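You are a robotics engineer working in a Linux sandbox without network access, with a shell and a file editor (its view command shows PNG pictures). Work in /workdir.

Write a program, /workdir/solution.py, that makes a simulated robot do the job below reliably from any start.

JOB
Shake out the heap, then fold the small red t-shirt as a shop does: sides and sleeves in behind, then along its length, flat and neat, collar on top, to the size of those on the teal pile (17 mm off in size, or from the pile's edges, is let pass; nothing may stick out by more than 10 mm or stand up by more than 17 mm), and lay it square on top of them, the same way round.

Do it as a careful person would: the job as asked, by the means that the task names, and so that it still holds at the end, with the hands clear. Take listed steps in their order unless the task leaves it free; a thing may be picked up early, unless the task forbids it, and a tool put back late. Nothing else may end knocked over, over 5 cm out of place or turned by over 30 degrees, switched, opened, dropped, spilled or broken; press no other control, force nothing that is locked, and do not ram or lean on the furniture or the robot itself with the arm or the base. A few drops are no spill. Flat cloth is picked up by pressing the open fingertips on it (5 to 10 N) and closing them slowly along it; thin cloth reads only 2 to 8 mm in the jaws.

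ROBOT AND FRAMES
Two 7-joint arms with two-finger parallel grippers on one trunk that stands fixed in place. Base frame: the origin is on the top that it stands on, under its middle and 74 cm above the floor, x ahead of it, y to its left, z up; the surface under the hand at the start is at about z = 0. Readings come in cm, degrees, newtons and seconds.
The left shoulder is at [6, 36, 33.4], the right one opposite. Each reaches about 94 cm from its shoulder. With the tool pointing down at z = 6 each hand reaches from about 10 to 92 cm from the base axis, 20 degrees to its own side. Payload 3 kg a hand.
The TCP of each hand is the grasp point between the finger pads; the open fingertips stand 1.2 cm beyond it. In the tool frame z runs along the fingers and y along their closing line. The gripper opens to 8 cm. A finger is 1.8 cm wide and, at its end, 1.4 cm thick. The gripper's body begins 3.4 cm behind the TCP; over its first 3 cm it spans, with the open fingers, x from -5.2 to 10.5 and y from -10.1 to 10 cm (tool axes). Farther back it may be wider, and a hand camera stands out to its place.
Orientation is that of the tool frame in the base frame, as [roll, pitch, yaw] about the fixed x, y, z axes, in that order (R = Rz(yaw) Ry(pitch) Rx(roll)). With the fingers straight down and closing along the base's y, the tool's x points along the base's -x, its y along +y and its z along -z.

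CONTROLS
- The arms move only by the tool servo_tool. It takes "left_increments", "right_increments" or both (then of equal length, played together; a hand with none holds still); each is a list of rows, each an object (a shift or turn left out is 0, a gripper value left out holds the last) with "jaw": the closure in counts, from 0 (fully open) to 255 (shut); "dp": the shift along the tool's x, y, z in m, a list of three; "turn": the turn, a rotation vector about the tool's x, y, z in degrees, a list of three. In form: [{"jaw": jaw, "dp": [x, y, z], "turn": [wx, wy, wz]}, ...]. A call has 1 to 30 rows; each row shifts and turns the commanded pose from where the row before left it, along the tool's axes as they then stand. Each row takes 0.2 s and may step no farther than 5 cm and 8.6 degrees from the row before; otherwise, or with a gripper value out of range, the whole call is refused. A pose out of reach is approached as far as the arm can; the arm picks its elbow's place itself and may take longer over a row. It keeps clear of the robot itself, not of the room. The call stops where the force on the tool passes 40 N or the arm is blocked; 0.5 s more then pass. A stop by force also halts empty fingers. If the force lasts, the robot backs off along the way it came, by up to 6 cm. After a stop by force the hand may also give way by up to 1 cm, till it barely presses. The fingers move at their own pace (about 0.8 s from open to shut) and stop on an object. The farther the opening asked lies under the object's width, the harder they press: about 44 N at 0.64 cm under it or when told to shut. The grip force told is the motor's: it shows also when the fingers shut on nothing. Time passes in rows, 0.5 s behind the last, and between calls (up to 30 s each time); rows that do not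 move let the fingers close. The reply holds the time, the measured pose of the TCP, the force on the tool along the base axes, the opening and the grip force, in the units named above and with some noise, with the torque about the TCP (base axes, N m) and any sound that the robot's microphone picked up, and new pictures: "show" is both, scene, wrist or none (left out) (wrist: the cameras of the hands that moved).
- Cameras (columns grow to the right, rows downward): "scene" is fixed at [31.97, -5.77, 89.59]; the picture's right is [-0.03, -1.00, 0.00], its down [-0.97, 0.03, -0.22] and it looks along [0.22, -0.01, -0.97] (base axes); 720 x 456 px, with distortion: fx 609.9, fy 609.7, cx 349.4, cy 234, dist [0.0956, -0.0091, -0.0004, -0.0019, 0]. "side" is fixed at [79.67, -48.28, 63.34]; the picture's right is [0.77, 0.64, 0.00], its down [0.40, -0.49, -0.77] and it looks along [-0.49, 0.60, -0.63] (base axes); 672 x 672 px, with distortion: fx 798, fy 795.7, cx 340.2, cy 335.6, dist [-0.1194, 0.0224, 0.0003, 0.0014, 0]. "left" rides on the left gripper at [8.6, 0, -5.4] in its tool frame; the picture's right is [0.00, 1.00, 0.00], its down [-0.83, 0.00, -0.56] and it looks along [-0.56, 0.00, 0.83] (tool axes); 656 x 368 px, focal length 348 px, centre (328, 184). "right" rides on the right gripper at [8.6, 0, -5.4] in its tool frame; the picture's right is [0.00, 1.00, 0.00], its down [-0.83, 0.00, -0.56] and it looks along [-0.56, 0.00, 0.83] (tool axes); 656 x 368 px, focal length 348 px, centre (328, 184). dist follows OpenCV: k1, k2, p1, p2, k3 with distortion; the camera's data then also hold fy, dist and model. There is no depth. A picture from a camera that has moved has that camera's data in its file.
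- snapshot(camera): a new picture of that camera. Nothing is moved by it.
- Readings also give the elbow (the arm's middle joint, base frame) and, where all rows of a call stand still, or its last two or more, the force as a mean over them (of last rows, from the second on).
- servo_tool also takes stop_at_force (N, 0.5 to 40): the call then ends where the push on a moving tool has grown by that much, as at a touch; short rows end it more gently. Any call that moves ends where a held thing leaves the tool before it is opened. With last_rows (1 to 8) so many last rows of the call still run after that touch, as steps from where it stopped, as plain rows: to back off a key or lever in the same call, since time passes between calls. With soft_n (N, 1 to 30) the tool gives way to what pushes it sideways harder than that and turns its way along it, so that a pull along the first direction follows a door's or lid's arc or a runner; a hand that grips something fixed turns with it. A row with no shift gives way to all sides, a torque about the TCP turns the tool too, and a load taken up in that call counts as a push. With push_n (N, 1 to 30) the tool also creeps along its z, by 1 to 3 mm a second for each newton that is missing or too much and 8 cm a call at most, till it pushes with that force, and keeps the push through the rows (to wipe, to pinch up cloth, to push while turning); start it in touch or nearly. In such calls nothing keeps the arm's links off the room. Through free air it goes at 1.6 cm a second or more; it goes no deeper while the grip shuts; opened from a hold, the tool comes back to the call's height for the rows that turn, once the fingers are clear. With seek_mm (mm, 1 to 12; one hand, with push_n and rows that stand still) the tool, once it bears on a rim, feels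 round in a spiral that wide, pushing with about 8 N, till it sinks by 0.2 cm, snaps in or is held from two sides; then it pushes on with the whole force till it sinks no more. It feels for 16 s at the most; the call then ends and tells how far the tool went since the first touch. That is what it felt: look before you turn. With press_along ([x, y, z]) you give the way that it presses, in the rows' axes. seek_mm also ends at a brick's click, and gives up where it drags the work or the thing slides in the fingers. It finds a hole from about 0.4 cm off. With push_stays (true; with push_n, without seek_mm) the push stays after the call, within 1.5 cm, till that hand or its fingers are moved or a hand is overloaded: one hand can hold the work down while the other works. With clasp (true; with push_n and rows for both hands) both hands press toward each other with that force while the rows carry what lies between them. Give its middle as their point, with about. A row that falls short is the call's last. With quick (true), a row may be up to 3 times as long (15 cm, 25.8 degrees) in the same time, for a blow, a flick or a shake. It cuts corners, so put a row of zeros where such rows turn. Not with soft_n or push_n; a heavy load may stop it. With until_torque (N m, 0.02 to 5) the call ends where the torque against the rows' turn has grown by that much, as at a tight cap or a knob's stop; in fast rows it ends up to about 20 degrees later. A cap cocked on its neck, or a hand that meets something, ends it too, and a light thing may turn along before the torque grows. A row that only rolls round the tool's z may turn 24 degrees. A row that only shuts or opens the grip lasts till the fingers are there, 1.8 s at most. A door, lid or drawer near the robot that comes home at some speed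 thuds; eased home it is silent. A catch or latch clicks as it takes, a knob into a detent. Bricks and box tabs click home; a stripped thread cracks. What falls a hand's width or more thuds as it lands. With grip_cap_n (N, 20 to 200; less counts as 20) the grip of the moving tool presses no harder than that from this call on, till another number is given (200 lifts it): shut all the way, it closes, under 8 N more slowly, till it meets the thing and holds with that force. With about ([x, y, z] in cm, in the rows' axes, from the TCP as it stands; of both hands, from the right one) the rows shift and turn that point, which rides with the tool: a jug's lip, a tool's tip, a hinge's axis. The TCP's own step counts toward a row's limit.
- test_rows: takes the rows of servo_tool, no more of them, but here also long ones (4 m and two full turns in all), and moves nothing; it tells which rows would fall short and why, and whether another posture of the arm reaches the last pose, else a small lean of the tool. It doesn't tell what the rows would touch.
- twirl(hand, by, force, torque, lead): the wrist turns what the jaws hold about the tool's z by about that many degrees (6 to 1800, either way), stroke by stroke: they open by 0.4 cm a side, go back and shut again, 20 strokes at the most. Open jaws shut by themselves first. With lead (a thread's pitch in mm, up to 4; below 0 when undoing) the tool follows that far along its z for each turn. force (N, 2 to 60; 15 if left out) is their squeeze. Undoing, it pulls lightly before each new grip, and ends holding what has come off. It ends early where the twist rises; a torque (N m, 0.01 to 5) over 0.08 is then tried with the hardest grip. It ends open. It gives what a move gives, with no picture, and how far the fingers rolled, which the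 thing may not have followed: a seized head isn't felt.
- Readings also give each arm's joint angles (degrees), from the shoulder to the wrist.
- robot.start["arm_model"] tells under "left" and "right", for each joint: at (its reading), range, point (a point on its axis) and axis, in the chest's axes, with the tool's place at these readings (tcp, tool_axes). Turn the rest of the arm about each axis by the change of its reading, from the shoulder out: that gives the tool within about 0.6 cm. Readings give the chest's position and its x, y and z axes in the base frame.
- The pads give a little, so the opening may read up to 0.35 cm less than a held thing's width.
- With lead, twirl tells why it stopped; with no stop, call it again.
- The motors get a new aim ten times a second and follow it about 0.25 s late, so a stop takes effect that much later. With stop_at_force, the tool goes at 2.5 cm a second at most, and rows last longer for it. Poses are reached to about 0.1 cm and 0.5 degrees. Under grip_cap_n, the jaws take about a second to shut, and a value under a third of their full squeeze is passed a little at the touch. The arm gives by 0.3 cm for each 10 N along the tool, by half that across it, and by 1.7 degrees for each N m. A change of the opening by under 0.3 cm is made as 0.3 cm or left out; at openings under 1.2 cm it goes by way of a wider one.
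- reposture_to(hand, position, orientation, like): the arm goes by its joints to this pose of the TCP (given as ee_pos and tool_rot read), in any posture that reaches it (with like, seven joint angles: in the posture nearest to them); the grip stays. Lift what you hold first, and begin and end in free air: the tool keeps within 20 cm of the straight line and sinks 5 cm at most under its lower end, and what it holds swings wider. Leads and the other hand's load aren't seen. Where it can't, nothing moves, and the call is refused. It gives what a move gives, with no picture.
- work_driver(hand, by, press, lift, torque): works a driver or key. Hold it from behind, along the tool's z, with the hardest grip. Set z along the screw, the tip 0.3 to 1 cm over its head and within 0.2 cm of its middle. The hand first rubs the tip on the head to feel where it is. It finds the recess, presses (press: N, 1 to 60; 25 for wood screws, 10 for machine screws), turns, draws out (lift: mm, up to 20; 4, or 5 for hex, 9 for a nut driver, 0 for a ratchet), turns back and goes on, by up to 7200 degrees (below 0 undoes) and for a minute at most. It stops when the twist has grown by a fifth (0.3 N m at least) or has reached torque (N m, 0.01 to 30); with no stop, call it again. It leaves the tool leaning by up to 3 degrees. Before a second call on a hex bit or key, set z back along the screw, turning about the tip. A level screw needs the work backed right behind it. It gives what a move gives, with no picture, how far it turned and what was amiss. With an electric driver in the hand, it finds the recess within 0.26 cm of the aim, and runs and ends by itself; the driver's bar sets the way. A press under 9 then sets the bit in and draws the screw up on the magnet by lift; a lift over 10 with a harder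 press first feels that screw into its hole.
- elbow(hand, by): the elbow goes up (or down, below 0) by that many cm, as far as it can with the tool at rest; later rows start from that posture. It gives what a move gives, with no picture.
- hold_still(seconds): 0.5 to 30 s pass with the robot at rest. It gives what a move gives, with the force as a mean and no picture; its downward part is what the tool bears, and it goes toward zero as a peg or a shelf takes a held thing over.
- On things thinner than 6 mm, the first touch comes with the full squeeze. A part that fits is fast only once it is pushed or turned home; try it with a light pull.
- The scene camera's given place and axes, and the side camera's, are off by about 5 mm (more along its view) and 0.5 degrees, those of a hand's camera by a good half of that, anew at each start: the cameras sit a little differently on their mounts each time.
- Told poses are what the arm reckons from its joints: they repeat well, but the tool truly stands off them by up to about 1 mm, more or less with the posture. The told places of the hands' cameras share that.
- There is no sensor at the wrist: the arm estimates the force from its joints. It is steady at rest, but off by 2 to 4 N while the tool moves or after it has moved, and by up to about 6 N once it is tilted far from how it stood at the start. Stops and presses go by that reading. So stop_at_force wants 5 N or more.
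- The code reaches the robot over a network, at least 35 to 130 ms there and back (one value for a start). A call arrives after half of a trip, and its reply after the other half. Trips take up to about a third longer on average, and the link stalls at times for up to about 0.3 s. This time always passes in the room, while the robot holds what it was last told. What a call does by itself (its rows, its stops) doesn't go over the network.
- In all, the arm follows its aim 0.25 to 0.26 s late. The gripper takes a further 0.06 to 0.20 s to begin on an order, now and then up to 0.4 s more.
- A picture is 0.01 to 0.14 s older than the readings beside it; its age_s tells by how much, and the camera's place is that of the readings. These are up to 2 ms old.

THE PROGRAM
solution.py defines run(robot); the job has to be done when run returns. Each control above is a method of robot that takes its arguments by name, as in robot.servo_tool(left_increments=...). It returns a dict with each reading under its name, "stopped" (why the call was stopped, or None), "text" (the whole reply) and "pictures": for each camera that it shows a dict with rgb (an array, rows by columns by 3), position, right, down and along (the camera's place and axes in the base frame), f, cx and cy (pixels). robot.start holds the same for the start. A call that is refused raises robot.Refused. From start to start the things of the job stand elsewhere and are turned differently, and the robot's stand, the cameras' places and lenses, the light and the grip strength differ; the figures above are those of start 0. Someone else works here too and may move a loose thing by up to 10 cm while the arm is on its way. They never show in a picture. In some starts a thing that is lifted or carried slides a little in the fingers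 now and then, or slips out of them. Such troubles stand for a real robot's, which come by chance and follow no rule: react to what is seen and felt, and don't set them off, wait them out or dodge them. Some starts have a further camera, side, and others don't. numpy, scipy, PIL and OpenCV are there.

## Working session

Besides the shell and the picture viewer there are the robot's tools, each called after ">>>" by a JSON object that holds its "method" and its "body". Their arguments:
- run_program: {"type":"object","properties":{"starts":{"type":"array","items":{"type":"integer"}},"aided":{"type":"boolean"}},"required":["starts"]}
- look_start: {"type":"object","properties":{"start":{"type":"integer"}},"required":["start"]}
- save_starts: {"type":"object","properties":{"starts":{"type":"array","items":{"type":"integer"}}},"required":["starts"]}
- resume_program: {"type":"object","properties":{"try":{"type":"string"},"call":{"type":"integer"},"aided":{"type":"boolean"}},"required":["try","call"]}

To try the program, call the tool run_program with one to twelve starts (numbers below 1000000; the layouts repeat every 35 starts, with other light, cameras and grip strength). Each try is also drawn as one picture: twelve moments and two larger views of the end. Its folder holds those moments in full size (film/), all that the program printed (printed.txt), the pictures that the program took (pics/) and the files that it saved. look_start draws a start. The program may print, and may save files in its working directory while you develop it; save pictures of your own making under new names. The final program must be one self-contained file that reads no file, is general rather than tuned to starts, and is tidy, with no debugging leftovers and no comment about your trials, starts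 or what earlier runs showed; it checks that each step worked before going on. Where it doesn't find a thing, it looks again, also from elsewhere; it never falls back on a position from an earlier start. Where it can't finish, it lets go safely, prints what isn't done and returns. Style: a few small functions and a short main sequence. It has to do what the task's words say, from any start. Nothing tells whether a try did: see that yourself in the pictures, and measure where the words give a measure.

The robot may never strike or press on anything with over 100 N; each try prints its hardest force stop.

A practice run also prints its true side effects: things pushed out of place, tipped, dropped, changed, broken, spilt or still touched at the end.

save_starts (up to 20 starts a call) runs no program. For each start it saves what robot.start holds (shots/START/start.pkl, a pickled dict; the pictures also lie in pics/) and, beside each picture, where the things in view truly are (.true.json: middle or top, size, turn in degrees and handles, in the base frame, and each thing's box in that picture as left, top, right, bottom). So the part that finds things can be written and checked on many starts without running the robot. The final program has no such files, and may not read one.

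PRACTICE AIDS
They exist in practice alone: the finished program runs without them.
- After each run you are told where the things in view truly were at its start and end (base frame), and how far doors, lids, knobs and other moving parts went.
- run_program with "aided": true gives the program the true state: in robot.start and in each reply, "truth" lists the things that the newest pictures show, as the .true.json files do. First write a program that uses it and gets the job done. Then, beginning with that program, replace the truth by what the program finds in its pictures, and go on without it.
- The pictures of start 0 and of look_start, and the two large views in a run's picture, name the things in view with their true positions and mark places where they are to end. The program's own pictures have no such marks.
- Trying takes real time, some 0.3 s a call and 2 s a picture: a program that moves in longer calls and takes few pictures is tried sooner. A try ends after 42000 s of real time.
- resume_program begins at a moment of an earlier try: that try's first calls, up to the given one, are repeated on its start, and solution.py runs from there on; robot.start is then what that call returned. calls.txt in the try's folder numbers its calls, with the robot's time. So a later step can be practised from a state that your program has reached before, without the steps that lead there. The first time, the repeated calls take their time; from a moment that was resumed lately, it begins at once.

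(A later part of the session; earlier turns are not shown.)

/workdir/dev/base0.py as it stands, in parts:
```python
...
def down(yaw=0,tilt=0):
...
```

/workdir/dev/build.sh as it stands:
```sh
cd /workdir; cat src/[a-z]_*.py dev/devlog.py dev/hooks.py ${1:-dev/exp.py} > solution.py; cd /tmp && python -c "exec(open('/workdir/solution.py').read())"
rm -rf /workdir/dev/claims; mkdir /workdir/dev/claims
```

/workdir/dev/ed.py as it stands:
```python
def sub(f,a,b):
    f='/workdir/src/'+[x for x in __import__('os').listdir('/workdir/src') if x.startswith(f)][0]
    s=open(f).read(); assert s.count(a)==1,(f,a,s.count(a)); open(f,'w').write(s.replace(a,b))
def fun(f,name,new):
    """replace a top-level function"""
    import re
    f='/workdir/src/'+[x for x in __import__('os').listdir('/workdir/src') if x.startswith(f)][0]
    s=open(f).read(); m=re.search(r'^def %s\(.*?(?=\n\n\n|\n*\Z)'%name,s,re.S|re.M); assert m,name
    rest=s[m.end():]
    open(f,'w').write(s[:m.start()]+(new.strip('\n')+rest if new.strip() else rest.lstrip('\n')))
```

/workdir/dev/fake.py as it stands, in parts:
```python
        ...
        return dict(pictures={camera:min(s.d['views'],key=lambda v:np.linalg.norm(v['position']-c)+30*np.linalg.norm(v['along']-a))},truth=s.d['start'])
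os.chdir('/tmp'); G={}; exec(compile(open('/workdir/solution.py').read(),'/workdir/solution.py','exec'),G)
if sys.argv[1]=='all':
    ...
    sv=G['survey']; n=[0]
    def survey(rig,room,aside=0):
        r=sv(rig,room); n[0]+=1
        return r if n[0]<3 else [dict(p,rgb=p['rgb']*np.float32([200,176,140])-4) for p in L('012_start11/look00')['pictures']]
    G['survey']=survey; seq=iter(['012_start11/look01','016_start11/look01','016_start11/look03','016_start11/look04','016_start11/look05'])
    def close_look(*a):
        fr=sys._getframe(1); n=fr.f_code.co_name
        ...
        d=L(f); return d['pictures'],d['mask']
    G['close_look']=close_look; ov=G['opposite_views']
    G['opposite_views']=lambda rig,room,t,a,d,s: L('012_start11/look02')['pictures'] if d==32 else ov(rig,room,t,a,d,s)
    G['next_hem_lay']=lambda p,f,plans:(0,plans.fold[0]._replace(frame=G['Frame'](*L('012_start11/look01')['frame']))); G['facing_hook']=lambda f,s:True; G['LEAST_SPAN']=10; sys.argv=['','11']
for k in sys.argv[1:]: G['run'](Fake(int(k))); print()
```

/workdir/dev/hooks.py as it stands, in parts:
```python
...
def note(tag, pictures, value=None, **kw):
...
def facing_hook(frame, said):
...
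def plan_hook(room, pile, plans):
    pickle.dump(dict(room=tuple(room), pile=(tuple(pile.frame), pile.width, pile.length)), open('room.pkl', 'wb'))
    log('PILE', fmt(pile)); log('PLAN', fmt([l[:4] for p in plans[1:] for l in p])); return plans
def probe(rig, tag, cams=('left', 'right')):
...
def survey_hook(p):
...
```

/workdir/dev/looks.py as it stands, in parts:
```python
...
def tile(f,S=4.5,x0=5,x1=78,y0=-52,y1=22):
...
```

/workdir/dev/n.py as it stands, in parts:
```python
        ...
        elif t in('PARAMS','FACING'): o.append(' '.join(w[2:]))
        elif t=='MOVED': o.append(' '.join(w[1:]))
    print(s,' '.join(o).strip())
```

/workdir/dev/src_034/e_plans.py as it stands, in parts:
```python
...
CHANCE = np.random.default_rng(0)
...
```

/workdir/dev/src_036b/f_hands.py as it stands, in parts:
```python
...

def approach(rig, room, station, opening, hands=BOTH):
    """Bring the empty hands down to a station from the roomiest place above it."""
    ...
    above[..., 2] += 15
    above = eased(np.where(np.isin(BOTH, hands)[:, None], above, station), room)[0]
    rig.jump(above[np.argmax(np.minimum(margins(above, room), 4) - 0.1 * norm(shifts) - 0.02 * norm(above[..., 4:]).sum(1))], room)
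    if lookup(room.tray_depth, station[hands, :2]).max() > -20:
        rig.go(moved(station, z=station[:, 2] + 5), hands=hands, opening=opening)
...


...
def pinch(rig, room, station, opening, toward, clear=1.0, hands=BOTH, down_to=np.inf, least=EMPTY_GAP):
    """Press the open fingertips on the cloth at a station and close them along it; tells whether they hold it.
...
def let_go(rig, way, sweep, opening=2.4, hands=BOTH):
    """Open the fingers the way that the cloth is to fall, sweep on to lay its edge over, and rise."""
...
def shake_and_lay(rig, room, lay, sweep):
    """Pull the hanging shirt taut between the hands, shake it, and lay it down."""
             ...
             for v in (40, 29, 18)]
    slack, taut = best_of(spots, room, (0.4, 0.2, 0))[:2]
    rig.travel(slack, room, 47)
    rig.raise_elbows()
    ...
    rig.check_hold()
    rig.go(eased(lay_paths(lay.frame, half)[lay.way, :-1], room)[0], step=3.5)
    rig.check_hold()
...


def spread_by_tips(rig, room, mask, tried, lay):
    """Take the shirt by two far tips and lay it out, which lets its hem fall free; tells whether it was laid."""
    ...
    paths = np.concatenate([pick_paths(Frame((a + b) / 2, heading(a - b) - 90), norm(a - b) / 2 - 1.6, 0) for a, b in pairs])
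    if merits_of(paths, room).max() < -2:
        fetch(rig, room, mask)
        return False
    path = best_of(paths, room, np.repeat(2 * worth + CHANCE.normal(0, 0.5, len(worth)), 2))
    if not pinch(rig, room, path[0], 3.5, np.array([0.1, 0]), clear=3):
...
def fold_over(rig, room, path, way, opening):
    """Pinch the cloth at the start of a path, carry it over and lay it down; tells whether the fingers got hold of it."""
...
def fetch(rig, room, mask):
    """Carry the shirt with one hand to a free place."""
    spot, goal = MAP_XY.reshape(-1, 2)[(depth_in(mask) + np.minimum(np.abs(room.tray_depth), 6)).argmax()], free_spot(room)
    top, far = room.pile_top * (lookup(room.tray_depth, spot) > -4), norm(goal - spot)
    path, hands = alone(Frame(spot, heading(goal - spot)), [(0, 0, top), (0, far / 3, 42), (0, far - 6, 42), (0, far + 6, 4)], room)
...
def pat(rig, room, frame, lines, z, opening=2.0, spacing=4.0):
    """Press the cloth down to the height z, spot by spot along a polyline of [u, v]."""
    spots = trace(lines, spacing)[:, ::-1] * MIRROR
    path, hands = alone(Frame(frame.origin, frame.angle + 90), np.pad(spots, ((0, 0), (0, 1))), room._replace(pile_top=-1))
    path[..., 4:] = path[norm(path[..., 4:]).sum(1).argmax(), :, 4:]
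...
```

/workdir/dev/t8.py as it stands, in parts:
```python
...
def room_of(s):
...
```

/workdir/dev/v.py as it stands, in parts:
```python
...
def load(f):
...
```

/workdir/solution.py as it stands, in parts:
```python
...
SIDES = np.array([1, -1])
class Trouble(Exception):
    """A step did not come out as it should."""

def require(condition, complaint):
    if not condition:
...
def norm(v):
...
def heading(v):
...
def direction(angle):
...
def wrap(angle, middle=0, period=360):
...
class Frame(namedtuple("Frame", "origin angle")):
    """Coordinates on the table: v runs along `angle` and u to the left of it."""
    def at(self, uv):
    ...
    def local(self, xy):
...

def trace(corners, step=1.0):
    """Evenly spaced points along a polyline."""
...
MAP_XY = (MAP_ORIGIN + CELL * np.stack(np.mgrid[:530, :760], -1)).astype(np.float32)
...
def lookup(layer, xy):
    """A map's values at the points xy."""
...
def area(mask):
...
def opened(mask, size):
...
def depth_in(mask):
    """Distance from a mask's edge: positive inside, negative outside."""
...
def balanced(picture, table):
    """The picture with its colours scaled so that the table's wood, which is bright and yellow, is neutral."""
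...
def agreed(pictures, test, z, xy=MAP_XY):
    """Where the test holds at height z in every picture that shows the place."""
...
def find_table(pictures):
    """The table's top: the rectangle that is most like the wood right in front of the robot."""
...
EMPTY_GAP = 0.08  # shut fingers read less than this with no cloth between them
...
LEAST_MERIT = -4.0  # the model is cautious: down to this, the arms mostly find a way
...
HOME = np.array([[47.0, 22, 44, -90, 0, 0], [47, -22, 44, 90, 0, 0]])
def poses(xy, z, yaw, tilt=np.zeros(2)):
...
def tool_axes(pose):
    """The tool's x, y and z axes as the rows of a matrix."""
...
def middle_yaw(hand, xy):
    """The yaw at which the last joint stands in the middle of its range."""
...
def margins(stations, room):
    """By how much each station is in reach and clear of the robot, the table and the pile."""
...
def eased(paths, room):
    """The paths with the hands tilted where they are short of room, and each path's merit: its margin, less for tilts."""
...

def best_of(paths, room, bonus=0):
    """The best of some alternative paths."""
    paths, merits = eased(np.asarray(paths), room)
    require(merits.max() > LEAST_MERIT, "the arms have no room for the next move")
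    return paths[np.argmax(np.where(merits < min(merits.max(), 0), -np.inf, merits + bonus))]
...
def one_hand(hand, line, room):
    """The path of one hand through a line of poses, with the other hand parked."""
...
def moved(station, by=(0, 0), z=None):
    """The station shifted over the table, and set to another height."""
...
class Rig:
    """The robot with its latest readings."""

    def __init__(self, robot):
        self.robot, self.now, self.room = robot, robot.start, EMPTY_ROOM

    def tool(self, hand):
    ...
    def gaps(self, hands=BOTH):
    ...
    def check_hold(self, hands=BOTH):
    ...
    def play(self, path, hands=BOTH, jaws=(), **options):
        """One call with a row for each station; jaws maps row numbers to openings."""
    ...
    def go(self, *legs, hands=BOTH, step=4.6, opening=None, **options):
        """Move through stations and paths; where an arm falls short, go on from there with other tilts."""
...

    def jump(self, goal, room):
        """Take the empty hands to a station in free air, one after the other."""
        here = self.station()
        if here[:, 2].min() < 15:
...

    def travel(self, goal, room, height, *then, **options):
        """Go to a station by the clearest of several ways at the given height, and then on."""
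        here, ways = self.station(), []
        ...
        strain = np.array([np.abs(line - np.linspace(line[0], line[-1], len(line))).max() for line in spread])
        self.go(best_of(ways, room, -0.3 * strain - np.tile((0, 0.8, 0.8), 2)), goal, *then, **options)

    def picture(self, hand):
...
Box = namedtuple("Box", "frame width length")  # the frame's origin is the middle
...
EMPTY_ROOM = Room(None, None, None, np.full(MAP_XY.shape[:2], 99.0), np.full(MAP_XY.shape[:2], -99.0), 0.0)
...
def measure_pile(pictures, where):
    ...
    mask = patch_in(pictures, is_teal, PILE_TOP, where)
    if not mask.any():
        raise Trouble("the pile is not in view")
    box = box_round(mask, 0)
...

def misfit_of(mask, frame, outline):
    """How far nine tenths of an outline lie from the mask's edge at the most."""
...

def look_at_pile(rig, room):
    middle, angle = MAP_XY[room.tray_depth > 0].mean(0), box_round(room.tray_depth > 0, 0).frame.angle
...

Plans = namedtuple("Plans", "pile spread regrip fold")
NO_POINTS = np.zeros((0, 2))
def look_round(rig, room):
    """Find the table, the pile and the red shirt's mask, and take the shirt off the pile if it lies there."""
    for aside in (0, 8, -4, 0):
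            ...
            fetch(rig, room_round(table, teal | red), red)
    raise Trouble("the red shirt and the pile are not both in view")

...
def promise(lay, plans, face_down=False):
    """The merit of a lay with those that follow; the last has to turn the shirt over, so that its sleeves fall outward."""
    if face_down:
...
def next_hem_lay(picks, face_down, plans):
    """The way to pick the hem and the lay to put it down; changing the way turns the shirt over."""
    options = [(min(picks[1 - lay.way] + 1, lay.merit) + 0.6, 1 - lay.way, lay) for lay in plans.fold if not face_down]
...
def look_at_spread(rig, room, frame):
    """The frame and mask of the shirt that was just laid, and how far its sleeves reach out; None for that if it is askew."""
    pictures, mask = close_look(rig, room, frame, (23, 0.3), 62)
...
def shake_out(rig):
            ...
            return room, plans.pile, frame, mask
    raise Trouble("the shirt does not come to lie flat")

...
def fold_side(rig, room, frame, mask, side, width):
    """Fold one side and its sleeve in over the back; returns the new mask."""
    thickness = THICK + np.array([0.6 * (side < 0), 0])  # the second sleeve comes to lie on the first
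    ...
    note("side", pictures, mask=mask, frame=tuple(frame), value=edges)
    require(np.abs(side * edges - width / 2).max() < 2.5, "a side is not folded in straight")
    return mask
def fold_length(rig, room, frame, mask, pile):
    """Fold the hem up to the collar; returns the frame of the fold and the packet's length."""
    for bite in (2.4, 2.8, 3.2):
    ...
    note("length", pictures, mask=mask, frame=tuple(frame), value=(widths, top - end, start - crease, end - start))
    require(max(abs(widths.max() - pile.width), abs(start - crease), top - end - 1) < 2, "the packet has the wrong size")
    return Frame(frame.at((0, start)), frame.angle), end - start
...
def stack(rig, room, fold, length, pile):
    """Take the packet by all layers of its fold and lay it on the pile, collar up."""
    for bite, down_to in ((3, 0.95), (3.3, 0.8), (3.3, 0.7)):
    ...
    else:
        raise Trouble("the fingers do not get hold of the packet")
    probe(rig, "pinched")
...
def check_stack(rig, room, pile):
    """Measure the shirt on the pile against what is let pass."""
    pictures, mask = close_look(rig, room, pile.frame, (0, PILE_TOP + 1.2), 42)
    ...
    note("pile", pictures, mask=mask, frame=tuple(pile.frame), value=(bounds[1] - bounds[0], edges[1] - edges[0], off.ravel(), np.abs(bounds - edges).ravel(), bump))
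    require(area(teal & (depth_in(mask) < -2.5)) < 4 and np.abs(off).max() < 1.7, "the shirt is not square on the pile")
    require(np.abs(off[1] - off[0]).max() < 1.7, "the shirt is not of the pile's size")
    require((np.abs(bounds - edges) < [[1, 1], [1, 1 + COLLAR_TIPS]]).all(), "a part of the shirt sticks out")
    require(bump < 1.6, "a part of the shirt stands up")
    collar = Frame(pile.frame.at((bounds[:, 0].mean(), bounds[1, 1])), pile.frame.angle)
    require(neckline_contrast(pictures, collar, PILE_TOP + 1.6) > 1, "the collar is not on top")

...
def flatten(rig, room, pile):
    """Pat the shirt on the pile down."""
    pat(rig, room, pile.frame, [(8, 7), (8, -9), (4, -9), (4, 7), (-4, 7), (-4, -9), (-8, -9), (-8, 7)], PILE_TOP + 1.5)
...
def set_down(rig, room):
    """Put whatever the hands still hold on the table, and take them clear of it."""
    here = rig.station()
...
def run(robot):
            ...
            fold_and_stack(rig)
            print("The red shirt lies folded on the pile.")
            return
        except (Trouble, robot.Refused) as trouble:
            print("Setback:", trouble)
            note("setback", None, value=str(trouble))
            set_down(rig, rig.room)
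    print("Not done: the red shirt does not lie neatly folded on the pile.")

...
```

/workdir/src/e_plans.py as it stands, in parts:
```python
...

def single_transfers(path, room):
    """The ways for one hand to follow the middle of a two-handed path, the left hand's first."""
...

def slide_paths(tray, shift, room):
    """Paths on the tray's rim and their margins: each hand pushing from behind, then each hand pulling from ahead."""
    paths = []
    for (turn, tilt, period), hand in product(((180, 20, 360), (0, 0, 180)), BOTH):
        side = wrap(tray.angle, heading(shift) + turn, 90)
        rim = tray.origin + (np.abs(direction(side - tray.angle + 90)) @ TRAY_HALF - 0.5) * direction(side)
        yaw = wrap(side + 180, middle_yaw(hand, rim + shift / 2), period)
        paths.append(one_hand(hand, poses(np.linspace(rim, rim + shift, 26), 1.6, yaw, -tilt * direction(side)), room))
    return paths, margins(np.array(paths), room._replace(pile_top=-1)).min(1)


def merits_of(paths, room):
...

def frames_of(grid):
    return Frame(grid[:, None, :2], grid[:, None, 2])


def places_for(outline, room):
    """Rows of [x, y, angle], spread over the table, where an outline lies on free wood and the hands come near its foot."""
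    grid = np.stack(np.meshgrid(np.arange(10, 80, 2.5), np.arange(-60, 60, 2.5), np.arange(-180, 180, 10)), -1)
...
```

```bash
cd /workdir; cat > dev/ed7.py <<'F'
exec(open('/workdir/dev/ed.py').read())
import re
# ---- c
sub('c','''    """The robot with its latest readings."""

    def __init__(self, robot):
        self.robot, self.now, self.room = robot, robot.start, EMPTY_ROOM
''','''    """The robot with its latest readings and what it knows of its surroundings."""

    def __init__(self, robot):
        self.robot, self.now = robot, robot.start
        self.room, self.pile, self.tray_shift = EMPTY_ROOM, None, np.zeros(2)
''')
sub('c','''    def jump(self, goal, room):
        """Take the empty hands to a station in free air, one after the other."""
        here = self.station()''','''    def jump(self, goal):
        """Take the empty hands to a station in free air, one after the other."""
        here, room = self.station(), self.room''')
sub('c','''    def travel(self, goal, room, height, *then, **options):
        """Go to a station by the clearest of several ways at the given height, and then on."""''','''    def travel(self, goal, height, **options):
        """Go to a station by the clearest of several ways at the given height."""''')
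sub('c','self.go(best_of(ways, room, -0.3 * strain - np.tile((0, 0.8, 0.8), 2)), goal, *then, **options)','self.go(best_of(ways, self.room, -0.3 * strain - np.tile((0, 0.8, 0.8), 2)), goal, **options)')
# ---- d
fun('d','survey','''
def survey(rig, aside):
    """Pictures of the whole table from both hands."""
    pictures = []
    for tilt in (0, -23, -45):
        rig.jump(poses(np.array([[42, 20 + aside], [42, -20 - aside]]), 47, 0, np.array([tilt, 0])))
        pictures += [rig.picture(hand) for hand in BOTH]
    return pictures
''')
fun('d','opposite_views','''
def opposite_views(rig, target, angle, distance, slant):
    """Two pictures of a point by one hand, slanting in from opposite sides, best along the angle."""
    options = sorted(view_options(rig.room, target, angle, distance, slant), key=lambda option: -option[0])
    for _, hand, path in options[:24:6]:
        with suppress(Trouble):
            path, pictures = best_of([path], rig.room) if margins(path, rig.room).min() < 0 else path, []
            for station in sorted(path, key=lambda station: abs(station - rig.station())[hand, 3]):
                rig.jump(station)
                pictures.append(balanced(rig.picture(hand), rig.room.table))
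            return pictures
    raise Trouble("the cameras get no view of the work")
''')
fun('d','close_look','''
def close_look(rig, frame, v, z, distance):
    """Two opposite pictures of the cloth that lies round the place v of the frame at the height z, and its mask."""
    pictures = opposite_views(rig, np.r_[frame.at((0, v)), z], frame.angle, distance, 18)
    pictures = aligned(pictures, is_red, z, rig.room.table)
    return pictures, red_patch(pictures, rig.room.table, z)
''')
fun('d','look_at_pile','''
def look_at_pile(rig):
    tray = box_round(rig.room.tray_depth > 0, 0).frame
    pictures = opposite_views(rig, np.r_[tray.origin, PILE_TOP], tray.angle + 45, 46, 25)
    return measure_pile(pictures, norm(MAP_XY - tray.origin) < 26)


def look_at_tray(rig, guess):
    """The frame of the tray that stands near the guessed one."""
    pictures = opposite_views(rig, np.r_[guess.origin, PILE_TOP], guess.angle + 45, 50, 18)
    near = (norm(MAP_XY - guess.origin) < 32) & rig.room.table & (rig.room.feet_depth > -1)
    mask = opened(agreed(aligned(pictures, is_tray, 0.8, near), is_tray, 0.8) & near, 0.6)
    grid = np.r_[guess.origin, guess.angle] + list(product(range(-16, 17), range(-16, 17), range(-15, 16, 5)))
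    best = grid[np.minimum(np.abs(lookup(depth_in(mask), frames_of(grid).at(TRAY))), 2).sum(1).argmin()]
    tray = fitted(mask, Frame(best[:2], best[2]), TRAY)
    note("tray", pictures, mask=mask, frame=tuple(tray), value=(tray, misfit_of(mask, tray, TRAY, 60)))
    require(misfit_of(mask, tray, TRAY, 60) < 0.8, "the tray is not in view")
    return tray
''')
fun('d','misfit_of','''
def misfit_of(mask, frame, outline, percent=90):
    """How far so much of an outline lies from the mask's edge at the most."""
    return np.percentile(np.abs(lookup(depth_in(mask), frame.at(outline))), percent)
''')
sub('d','''    if not mask.any():
        raise Trouble("the pile is not in view")''','''    require(area(mask) > 200, "the pile is not in view")''')
# ---- e
fun('e','single_transfers','')
fun('e','frames_of','')
sub('a','''def trace(''','''def frames_of(grid):
    """Many frames at once, from rows of [x, y, angle]."""
    return Frame(grid[:, None, :2], grid[:, None, 2])


def trace(''')
fun('e','slide_paths','''
def slide_paths(tray, shift, room):
    """Paths on the tray's rim and their margins: each hand pushing from behind, then each hand pulling from ahead."""
    paths = []
    for (turn, tilt, inset, period), hand in product(((180, 20, 0.3, 360), (0, 0, 0.6, 180)), BOTH):
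        side = wrap(tray.angle, heading(shift) + turn, 90)
        rim = tray.origin + (np.abs(direction(side - tray.angle + 90)) @ TRAY_HALF - inset) * direction(side)
        yaw = wrap(side + 180, middle_yaw(hand, rim + shift / 2), period)
        paths.append(one_hand(hand, poses(np.linspace(rim, rim + shift, 28), 1.6, yaw, -tilt * direction(side)), room))
    return paths, margins(np.array(paths), room._replace(pile_top=-1)).min(1)
''')
open('/workdir/src/e_plans.py','a').write('''

def workability(pile, room, folds):
    """How well the arms can fold the shirt in the best of some lays, and put it on the pile."""
    put = merits_of(transfer_paths(pile.frame, 3, pile.length, pile)[1], room).max()
    return min(max(lay.merit for lay in folds), put + 2, 0)


def helpful_shift(pile, room, present):
    """The shift of the tray, if there is one, that makes the work much easier and that a hand can undo."""
    best, shift = present + 1.5, None
    for distance, turn in product((7, 14, 21), (0, 90, 180, 270)):
        step = distance * direction(pile.frame.angle + turn)
        there = pile._replace(frame=Frame(pile.frame.origin + step, pile.frame.angle))
        reach = min(slide_paths(pile.frame, step, room)[1].max(), slide_paths(there.frame, -step, room)[1][:2].max())
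        spare = spare_room(there.frame, TRAY, np.minimum(room.table_depth + 2, room.feet_depth))
        if best < -0.1 * distance and reach > LEAST_MERIT and spare > 0:
            other = room_round(room.table, Box(there.frame, pile.width + 1, pile.length + 1))
            merit = workability(there, other, lays_by_hem(there, other)[1])
            if merit > LEAST_MERIT and merit - 0.1 * distance > best:
                best, shift = merit - 0.1 * distance, step
    return shift
''')
# ---- f
f='/workdir/src/f_hands.py'; s=open(f).read()
s=s.replace('(rig, room, ','(rig, ')
s=s.replace('station), room)[0]','station), rig.room)[0]').replace("    rig.jump(above[np.argmax(np.minimum(margins(above, room), 4) - 0.1 * norm(shifts) - 0.02 * norm(above[..., 4:]).sum(1))], room)",
"    rig.jump(above[np.argmax(np.minimum(margins(above, rig.room), 4) - 0.1 * norm(shifts) - 0.02 * norm(above[..., 4:]).sum(1))])")
s=s.replace('if lookup(room.tray_depth, station','if lookup(rig.room.tray_depth, station').replace('best_of(spots, room,','best_of(spots, rig.room,').replace('rig.travel(slack, room, 47)','rig.travel(slack, 47)')
s=s.replace('[lay.way, :-1], room)','[lay.way, :-1], rig.room)').replace('merits_of(paths, room).max() < -2','merits_of(paths, rig.room).max() < -2').replace('best_of(paths, room, np.repeat','best_of(paths, rig.room, np.repeat')
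s=s.replace('''to a free place."""
''','''to a free place."""
    room = rig.room
''').replace('(0, 1))), room._replace','(0, 1))), rig.room._replace')
s+='''

def slide_tray(rig, shift, may_pull):
    """Slide the tray along one of its axes by pressing on its rim, and look where it has gone."""
    before = look_at_tray(rig, rig.pile.frame)
    paths, found = slide_paths(before, shift, rig.room)
    choice = np.argmax(np.minimum(found, 0) + 0.01 * found - np.repeat((0, 3 if may_pull else np.inf), 2))
    path, hands = paths[choice], (choice % 2,)
    approach(rig, path[0], 8, hands)
    pressing = dict(push_n=10, press_along=(-tool_axes(path[0, hands[0]])[:, 2]).tolist())
    rig.play([rig.station()] * 8, hands, **pressing)
    rig.play(moved(path, z=rig.station()[:, 2]), hands, **pressing)
    rig.tray_shift += shift
    rig.go(moved(rig.station(), z=16), hands=hands)
    after = look_at_tray(rig, Frame(before.origin + 0.75 * shift, before.angle))
    rig.tray_shift += after.origin - before.origin - shift
    frame = Frame(after.at(before.local(rig.pile.frame.origin)), rig.pile.frame.angle + after.angle - before.angle)
    rig.pile = rig.pile._replace(frame=frame)
    rig.room = room_round(rig.room.table, rig.pile)
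'''
open(f,'w').write(s)
F
python dev/ed7.py; cat > src/g_steps.py <<'F'


# ---------------------------------------------------------------- the steps of the job

Plans = namedtuple("Plans", "spread regrip fold")
NO_POINTS = np.zeros((0, 2))
ATTEMPTS = 6  # at the whole job
ROUNDS = 10  # of shaking and laying in each attempt
LEAST_SPAN = 17.8  # a sleeve that reaches out less far is tucked under
SHORTER = 1.4  # the packet grows by this much as it hangs and is patted down
CREASE = 1.3  # the thick fold forms this far beyond the middle of the hands' way
ROUNDING = 0.5  # the pile's rounded edges make it look smaller by this much
COLLAR_TIPS = 0.7  # they stand out beyond the shoulders by the shirt's cut


def look_round(rig):
    """Find the table, the pile and the red shirt's mask, and take the shirt off the pile if it lies there."""
    for aside in (0, 8, -4, 0):
        pictures = survey(rig, aside)
        table = find_table(pictures) if rig.room.table is None else rig.room.table
        pictures = [balanced(picture, table) for picture in pictures]
        teal, red = (patch_in(pictures, test, 3.5, table) for test in (is_teal, is_red))
        if area(red) < 60:
            continue
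        if area(teal) > 320 or (area(teal) > 200 and depth_in(teal)[red].max() < -3):
            survey_hook(pictures)
            rig.room = room_round(table, box_round(teal, 0))
            return red_patch(pictures, table)
        if rig.pile is not None:
            rig.room = room_round(table, box_round(teal | red, 0))
            fetch(rig, red)
    raise Trouble("the red shirt and the pile are not both in view")


def make_plans(rig):
    """Where to lay the shirt; None if the tray first had to be slid out of the way or into reach."""
    rig.pile = look_at_pile(rig)
    regrips, folds = lays_by_hem(rig.pile, rig.room)
    merit = workability(rig.pile, rig.room, folds)
    shift = helpful_shift(rig.pile, rig.room, merit) if merit < -2.5 else None
    note("plan", None, value=(merit, shift))
    if shift is not None:
        slide_tray(rig, shift, may_pull=True)
        return None
    if merit < 3 * LEAST_MERIT:
        raise NoRoom("there is no room on the table where both arms can fold the shirt")
    plan_hook(rig.room, rig.pile, (regrips, folds))
    return Plans(lays_to_spread(rig.room), regrips, folds)


def pile_has_moved(rig):
    return norm(rig.pile.frame.origin - MAP_XY[rig.room.tray_depth > 0].mean(0)) > 2


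def promise(lay, plans, face_down=False):
    """The merit of a lay with those that follow; the last has to turn the shirt over, so that its sleeves fall outward."""
    if face_down:
        sequel = max(promise(later, plans) for later in plans.regrip if later.way != lay.next_way)
        return min(lay.merit, sequel) - 0.8
    return min(lay.merit, plans.fold[1 - lay.next_way].merit) + 0.05 * lay.merit


def next_hem_lay(picks, face_down, plans):
    """The way to pick the hem and the lay to put it down; changing the way turns the shirt over."""
    options = [(min(picks[1 - lay.way] + 1, lay.merit) + 0.6, 1 - lay.way, lay) for lay in plans.fold if not face_down]
    for lay, way in product(plans.regrip, BOTH):
        options.append((min(picks[way] + 1, promise(lay, plans, face_down == (way == lay.way))), way, lay))
    return max(options, key=lambda option: option[0] + 0.01 * option[2].merit)[1:]


def lies_face_down(rig, frame, mask):
    collar = Frame(frame.at((0, max(collar_of(mask, frame, rig.room), NECK_SIDE[1]))), frame.angle)
    pictures = opposite_views(rig, np.r_[collar.at((0, -5)), 0], frame.angle, 32, 15)
    note("neck", pictures, frame=tuple(collar), value=neckline_contrast(pictures, collar, 0.4))
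    facing_hook(frame, neckline_contrast(pictures, collar, 0.4) < 1.1)
    return neckline_contrast(pictures, collar, 0.4) < 1.1


def look_at_spread(rig, frame):
    """The frame and mask of the shirt that was just laid, and how far its sleeves reach out; None for that if it is askew."""
    pictures, mask = close_look(rig, frame, 23, 0.3, 62)
    outline = BODY[lookup(rig.room.table_depth, frame.at(BODY)) > 1]
    frame = fitted(mask, frame, outline)
    spans = np.array([side * cuff_of(mask, frame, side)[0] for side in SIDES])
    note("flat", pictures, mask=mask, frame=tuple(frame), value=(misfit_of(mask, frame, outline), spans, bounds_of(mask, frame)[:, 1]))
    flat = misfit_of(mask, frame, outline) < 1.2 and collar_of(mask, frame, rig.room) > NECK[1] + 0.2
    return frame, mask, spans if flat else None


def shake_out(rig):
    """Shake the shirt and lay it until it lies flat and face down where it can be folded; returns its frame and mask."""
    plans, face_down, tried = None, None, NO_POINTS
    for count in range(ROUNDS):
        mask = look_round(rig)
        if plans is None or pile_has_moved(rig):
            plans = make_plans(rig)
        if plans is None:
            continue
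        hem, width, misfit = find_hem(mask, tried)
        note("survey", SURVEY, mask=mask, value=(misfit, width))
        if misfit > CHANCE.uniform(1.3, 1.8):
            lay = max(plans.spread, key=lambda lay: promise(lay, plans) if count < 2 else lay.merit + CHANCE.uniform(0, 1.5))
            if spread_by_tips(rig, mask, tried, lay):
                tried = rig.station()[:, :2]
            face_down = None
            continue
        paths, picks = eased(pick_paths(hem, width / 2 - HEM_INSET), rig.room)
        if picks.max() < LEAST_MERIT:
            tried, face_down = paths[0, 0, :, :2], None
            continue
        way, lay = next_hem_lay(picks, face_down, plans)
        note("hem", None, value=(picks, way, lay.way, lay.next_way, lay.frame))
        if not pinch(rig, paths[way, 0], 3.2, direction(hem.angle)):
            continue
        rig.go(paths[way, 1:])
        shake_and_lay(rig, lay, 2 * (way != lay.way))
        tried, face_down = rig.station()[:, :2] if misfit > 1 else NO_POINTS, None
        frame, mask, spans = look_at_spread(rig, lay.frame)
        if spans is None:
            continue
        tried, face_down = NO_POINTS, lies_face_down(rig, frame, mask)
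        if face_down and lay.next_way == FOLDING and spans.min() > LEAST_SPAN:
            return frame, mask
    raise Trouble("the shirt does not come to lie flat")


def fold_side(rig, frame, mask, side):
    """Fold one side and its sleeve in over the back; returns the new mask."""
    thickness = np.array([1.5 + 0.6 * (side < 0), 1.5])[:, None, None]  # the second sleeve comes to lie on the first
    for bite in (2.2, 2.6, 3.0):
        mask = mask & (rig.room.tray_depth < -2.5)
        hem = edge_of(mask, frame, (side * 12, 10), (0, -1))[1]
        corner = edge_of(mask, frame, (0, hem + 2.5), (side, 0))
        grips = np.array([cuff_of(mask, frame, side) - (side * (bite + 0.6), 1), corner - (side * bite, 1.1)])
        path = best_of(side_fold_paths(frame, side, grips, rig.pile.width, thickness, 9, bite + 1.2), rig.room)
        folded = fold_over(rig, path, direction(frame.angle - 90 * side), bite + 1.2)
        pictures, mask = close_look(rig, frame, 21, 0.5, 60)
        if folded:
            break
    edges = np.array([edge_of(mask, frame, (0, v), (side, 0))[0] for v in (4, 12, 20, 28, 36)])
    note("side", pictures, mask=mask, frame=tuple(frame), value=edges)
    require(np.abs(side * edges - rig.pile.width / 2).max() < 2.5, "a side is not folded in straight")
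    return mask


def fold_length(rig, frame, mask):
    """Fold the hem up to the collar; returns the frame of the fold and the packet's length."""
    pile = rig.pile
    for bite in (2.4, 2.8, 3.2):
        frame, _ = centred(mask, frame, np.arange(4, 38, 3))
        grips = np.array([edge_of(mask, frame, (side * GRIP_HALF, 10), (0, -1)) + (0, bite) for side in SIDES])
        end = collar_of(mask, frame, rig.room)
        crease = end - pile.length + SHORTER
        path = best_of(length_fold_paths(frame, grips, crease - CREASE, 9, bite + 1.2), rig.room)
        if fold_over(rig, path, direction(frame.angle), bite + 1.2):
            break
        _, mask = close_look(rig, frame, 21, 0.5, 60)
    pictures, mask = close_look(rig, frame, crease + pile.length / 2, 1.2, 42)
    frame, widths = centred(mask, frame, crease + np.linspace(0.15, 0.75, 7) * pile.length)
    start, top = bounds_of(mask, frame)[:, 1]
    note("length", pictures, mask=mask, frame=tuple(frame), value=(widths, top - end, start - crease, end - start))
    require(max(abs(widths.max() - pile.width), abs(start - crease), top - end - 1) < 2, "the packet has the wrong size")
    return Frame(frame.at((0, start)), frame.angle), end - start


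def stack(rig, fold, length):
    """Take the packet by all layers of its fold and lay it on the pile, collar up."""
    rig.pile = look_at_pile(rig)
    if pile_has_moved(rig):
        rig.room = room_round(rig.room.table, rig.pile)
        rig.pile = look_at_pile(rig)
    for bite, down_to in ((3, 0.95), (3.3, 0.8), (3.3, 0.7)):
        lift, put = transfer_paths(fold, bite, length, rig.pile)
        path = best_of(np.concatenate([lift, put], 1), rig.room, least=LEAST_MERIT - 2.5)
        lift, put = np.split(path, [lift.shape[1]])
        if pinch(rig, lift[0], bite + 1.5, direction(fold.angle), 2.2, BOTH, down_to, 0.32):
            break
    else:
        raise Trouble("the fingers do not get hold of the packet")
    probe(rig, "pinched")
    rig.go(lift[1:], step=2)
    rig.travel(put[0], length + 6, step=2)
    probe(rig, "over")
    rig.check_hold()
    rig.go(put[1:], step=1.6)
    rig.check_hold()
    probe(rig, "put")
    let_go(rig, -direction(rig.pile.frame.angle), 0, 3)


def flatten(rig):
    """Pat the shirt on the pile down."""
    pat(rig, rig.pile.frame, [(8, 7), (8, -9), (4, -9), (4, 7), (-4, 7), (-4, -9), (-8, -9), (-8, 7)], PILE_TOP + 1.5)


def check_stack(rig):
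    """Measure the shirt on the pile against what is let pass."""
    frame, *size = rig.pile
    pictures, mask = close_look(rig, frame, 0, PILE_TOP + 1.2, 42)
    bounds, edges = bounds_of(mask, frame), edges_of(mask, frame)
    off = bounds - np.outer((-0.5, 0.5), np.add(size, ROUNDING))
    bare = patch_in(pictures, is_teal, PILE_TOP - 1, rig.room.table) & (depth_in(mask) < -2.5)
    collar = Frame(frame.at((bounds[:, 0].mean(), bounds[1, 1])), frame.angle)
    note("pile", pictures, mask=mask, frame=tuple(frame), value=(bounds[1] - bounds[0], edges[1] - edges[0], off.ravel(), np.abs(bounds - edges).ravel(), unevenness(pictures, mask, frame)))
    require(area(bare) < 4 and np.abs(off).max() < 1.7, "the shirt is not square on the pile")
    require(np.abs(off[1] - off[0]).max() < 1.7, "the shirt is not of the pile's size")
    require((np.abs(bounds - edges) < [[1, 1], [1, 1 + COLLAR_TIPS]]).all(), "a part of the shirt sticks out")
    require(unevenness(pictures, mask, frame) < 1.6, "a part of the shirt stands up")
    require(neckline_contrast(pictures, collar, PILE_TOP + 1.6) > 1, "the collar is not on top")


def put_tray_back(rig):
    """Push the tray back to where it stood, if it was slid away."""
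    for _ in range(4):
        if norm(rig.tray_shift) < 2:
            return
        way = direction(wrap(rig.pile.frame.angle, heading(-rig.tray_shift), 90))
        slide_tray(rig, -(rig.tray_shift @ way) * way, may_pull=False)
    require(norm(rig.tray_shift) < 4, "the tray is not back in its place")


def set_down(rig):
    """Put whatever the hands still hold on the table, and take them clear of it."""
    here, hands = rig.station(), tuple(hand for hand in BOTH if EMPTY_GAP < rig.gaps()[hand] < 1.5)
    if hands and here[hands, 2].min() > 14:
        low = moved(here, free_spot(rig.room) - here[hands, :2].mean(0), 14)
        with suppress(Trouble):
            rig.go(eased(low[None], rig.room)[0], hands=hands if norm(here[0, :2] - here[1, :2]) > 50 else BOTH, step=3)
    if hands:
        let_go(rig, np.zeros(2), 0, 4, hands)
    rig.jump(HOME)


def do_job(rig):
    frame, mask = shake_out(rig)
    for side in SIDES:
        mask = fold_side(rig, frame, mask, side)
    fold, length = fold_length(rig, frame, mask)
    stack(rig, fold, length)
    flatten(rig)
    check_stack(rig)
    if rig.tray_shift.any():
        put_tray_back(rig)
        check_stack(rig)


def run(robot):
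    rig = Rig(robot)
    for _ in range(ATTEMPTS):
        try:
            do_job(rig)
            print("The red shirt lies folded on the pile.")
            return
        except (Trouble, robot.Refused) as trouble:
            print("Setback:", trouble)
            note("setback", None, value=str(trouble))
            with suppress(Trouble, robot.Refused):
                set_down(rig)
            if isinstance(trouble, NoRoom):
                break
    print("Not done: the red shirt does not lie neatly folded on the pile.")
    try:
        put_tray_back(rig)
    except (Trouble, robot.Refused):
        print("Not done: the tray is not back in its place.")
F
python - <<'F'
exec(open('/workdir/dev/ed.py').read())
sub('a','''def require(''','''class NoRoom(Trouble):
    """Trying again would not help."""


def require(''')
sub('c','def best_of(paths, room, bonus=0):','def best_of(paths, room, bonus=0, least=LEAST_MERIT):')
sub('c','require(merits.max() > LEAST_MERIT, "the arms have no room','require(merits.max() > least, "the arms have no room')
s=open('dev/hooks.py').read().replace('for p in plans[1:]','for p in plans'); open('dev/hooks.py','w').write(s)
s=open('dev/fake.py').read().replace('def survey(rig,room,aside=0):','def survey(rig,aside=0):').replace('sv(rig,room)','sv(rig,0)').replace('lambda rig,room,t,a,d,s','lambda rig,t,a,d,s').replace('ov(rig,room,t','ov(rig,t').replace("G['facing_hook']=lambda f,s:True","G['facing_hook']=lambda f,s:True; G['neckline_contrast']=lambda *a:0.5"); open('dev/fake.py','w').write(s)
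s=open('dev/n.py').read().replace("        elif t=='MOVED'","        elif t=='plan': o.append('P'+''.join(w[3:-1]).replace('None',''))\n        elif t=='MOVED'"); open('dev/n.py','w').write(s)
F
cat > dev/e35.py <<'F'
def experiment(rig):
    global RIG, ROUNDS, ATTEMPTS
    RIG = rig; ATTEMPTS = 2; ROUNDS = 8
    main(rig.robot)
F
sh dev/build.sh dev/e35.py; python -m pyflakes solution.py 2>/dev/null | head; (python dev/fake.py all > /tmp/a.txt 2>&1 & sed 's/ATTEMPTS = 2; ROUNDS = 8/ATTEMPTS = 1; ROUNDS = 1/' solution.py > /tmp/s2.py; sed 's#/workdir/solution.py#/tmp/s2.py#g' dev/fake.py > /tmp/f2.py; python /tmp/f2.py 30 13; wait; cat /tmp/a.txt)
```

```text
Setback: the shirt is not square on the pile
Setback: the shirt is not square on the pile
Not done: the red shirt does not lie neatly folded on the pile.
Traceback (most recent call last):
  File "/tmp/f2.py", line 49, in <module>
    for k in sys.argv[1:]: G['run'](Fake(int(k))); print()
                           ~~~~~~~~^^^^^^^^^^^^^^
  File "/tmp/s2.py", line 1479, in run
    try: experiment(rig)
         ~~~~~~~~~~^^^^^
  File "/tmp/s2.py", line 1507, in experiment
    main(rig.robot)
    ~~~~^^^^^^^^^^^
  File "/tmp/s2.py", line 1405, in run
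    do_job(rig)
    ~~~~~~^^^^^
  File "/tmp/s2.py", line 1389, in do_job
    frame, mask = shake_out(rig)
                  ~~~~~~~~~^^^^^
  File "/tmp/s2.py", line 1250, in shake_out
    plans = make_plans(rig)
  File "/tmp/s2.py", line 1197, in make_plans
    slide_tray(rig, shift, may_pull=True)
    ~~~~~~~~~~^^^^^^^^^^^^^^^^^^^^^^^^^^^
  File "/tmp/s2.py", line 1140, in slide_tray
    before = look_at_tray(rig, rig.pile.frame)
  File "/tmp/s2.py", line 818, in look_at_tray
    note("tray", pictures, mask=mask, frame=tuple(tray), value=(tray, misfit_of(mask, tray, TRAY, 60)))
    ~~~~^^^^^^^^^^^^^^^^^^^^^^^^^^^^^^^^^^^^^^^^^^^^^^^^^^^^^^^^^^^^^^^^^^^^^^^^^^^^^^^^^^^^^^^^^^^^^^^
  File "/tmp/s2.py", line 1486, in note
    if pictures: save(RIG, tag, pictures, value=value, **kw)
                 ~~~~^^^^^^^^^^^^^^^^^^^^^^^^^^^^^^^^^^^^^^^
  File "/tmp/s2.py", line 1451, in save
    pickle.dump(dict(kw, tag=tag, n=s.n, clock=s.clock, truth=s.things.get('red'), pictures=[small(p) for p in pictures]), open(f'look{s.saved:02d}.pkl', 'wb')); s.saved += 1
    ~~~~~~~~~~~^^^^^^^^^^^^^^^^^^^^^^^^^^^^^^^^^^^^^^^^^^^^^^^^^^^^^^^^^^^^^^^^^^^^^^^^^^^^^^^^^^^^^^^^^^^^^^^^^^^^^^^^^^^^^^^^^^^^^^^^^^^^^^^^^^^^^^^^^^^^^^^^^
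_pickle.PicklingError: Can't pickle <class 'Frame'>: attribute lookup Frame on builtins failed
```

```bash
cd /workdir; python - <<'F'
exec(open('/workdir/dev/ed.py').read())
sub('d','value=(tray, misfit','value=(tuple(tray), misfit')
sub('g','        if rig.pile is not None:\n','        if aside or rig.pile is not None:\n')
F
sh dev/build.sh dev/e35.py; sed 's/ATTEMPTS = 2; ROUNDS = 8/ATTEMPTS = 1; ROUNDS = 1/' solution.py > /tmp/s2.py; (python /tmp/f2.py 30 & python /tmp/f2.py 13; wait) 2>&1 | tail -12
python - <<'F'
exec(open('/workdir/dev/v.py').read().split("if __name__")[0])
exec(open('/workdir/dev/t8.py').read())
note=lambda *a,**k:print(k['value'][1].round(2),end=' ')
class R: pass
for s in (19,27,10):
    R.room,pile=room_of(s)
    for k in (0,1):
        d=load(f'/workdir/runs/037_start{s}/look0{k}.pkl'); opposite_views=lambda *a:d['pictures']
        t=time.time(); print(look_at_tray(R,pile.frame),round(time.time()-t,1))
F
```

```text
Setback: there is no room on the table where both arms can fold the shirt
Not done: the red shirt does not lie neatly folded on the pile.

Setback: the shirt does not come to lie flat
Not done: the red shirt does not lie neatly folded on the pile.

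0.1 Frame(origin=array([55. , -0.2]), angle=np.float64(160.7622304279393)) 0.2
0.1 Frame(origin=array([59. , 11.2]), angle=np.float64(160.67211312815223)) 0.1
0.1 Frame(origin=array([39.5, 49.3]), angle=np.float64(196.59391784372204)) 0.2
0.1 Frame(origin=array([42.1, 41.9]), angle=np.float64(197.2700219479765)) 0.2
0.18 Frame(origin=array([26.1, 21.3]), angle=np.float64(212.97294880594077)) 0.2
0.18 Frame(origin=array([26. , 21.3]), angle=np.float64(212.7533585335053)) 0.2
```

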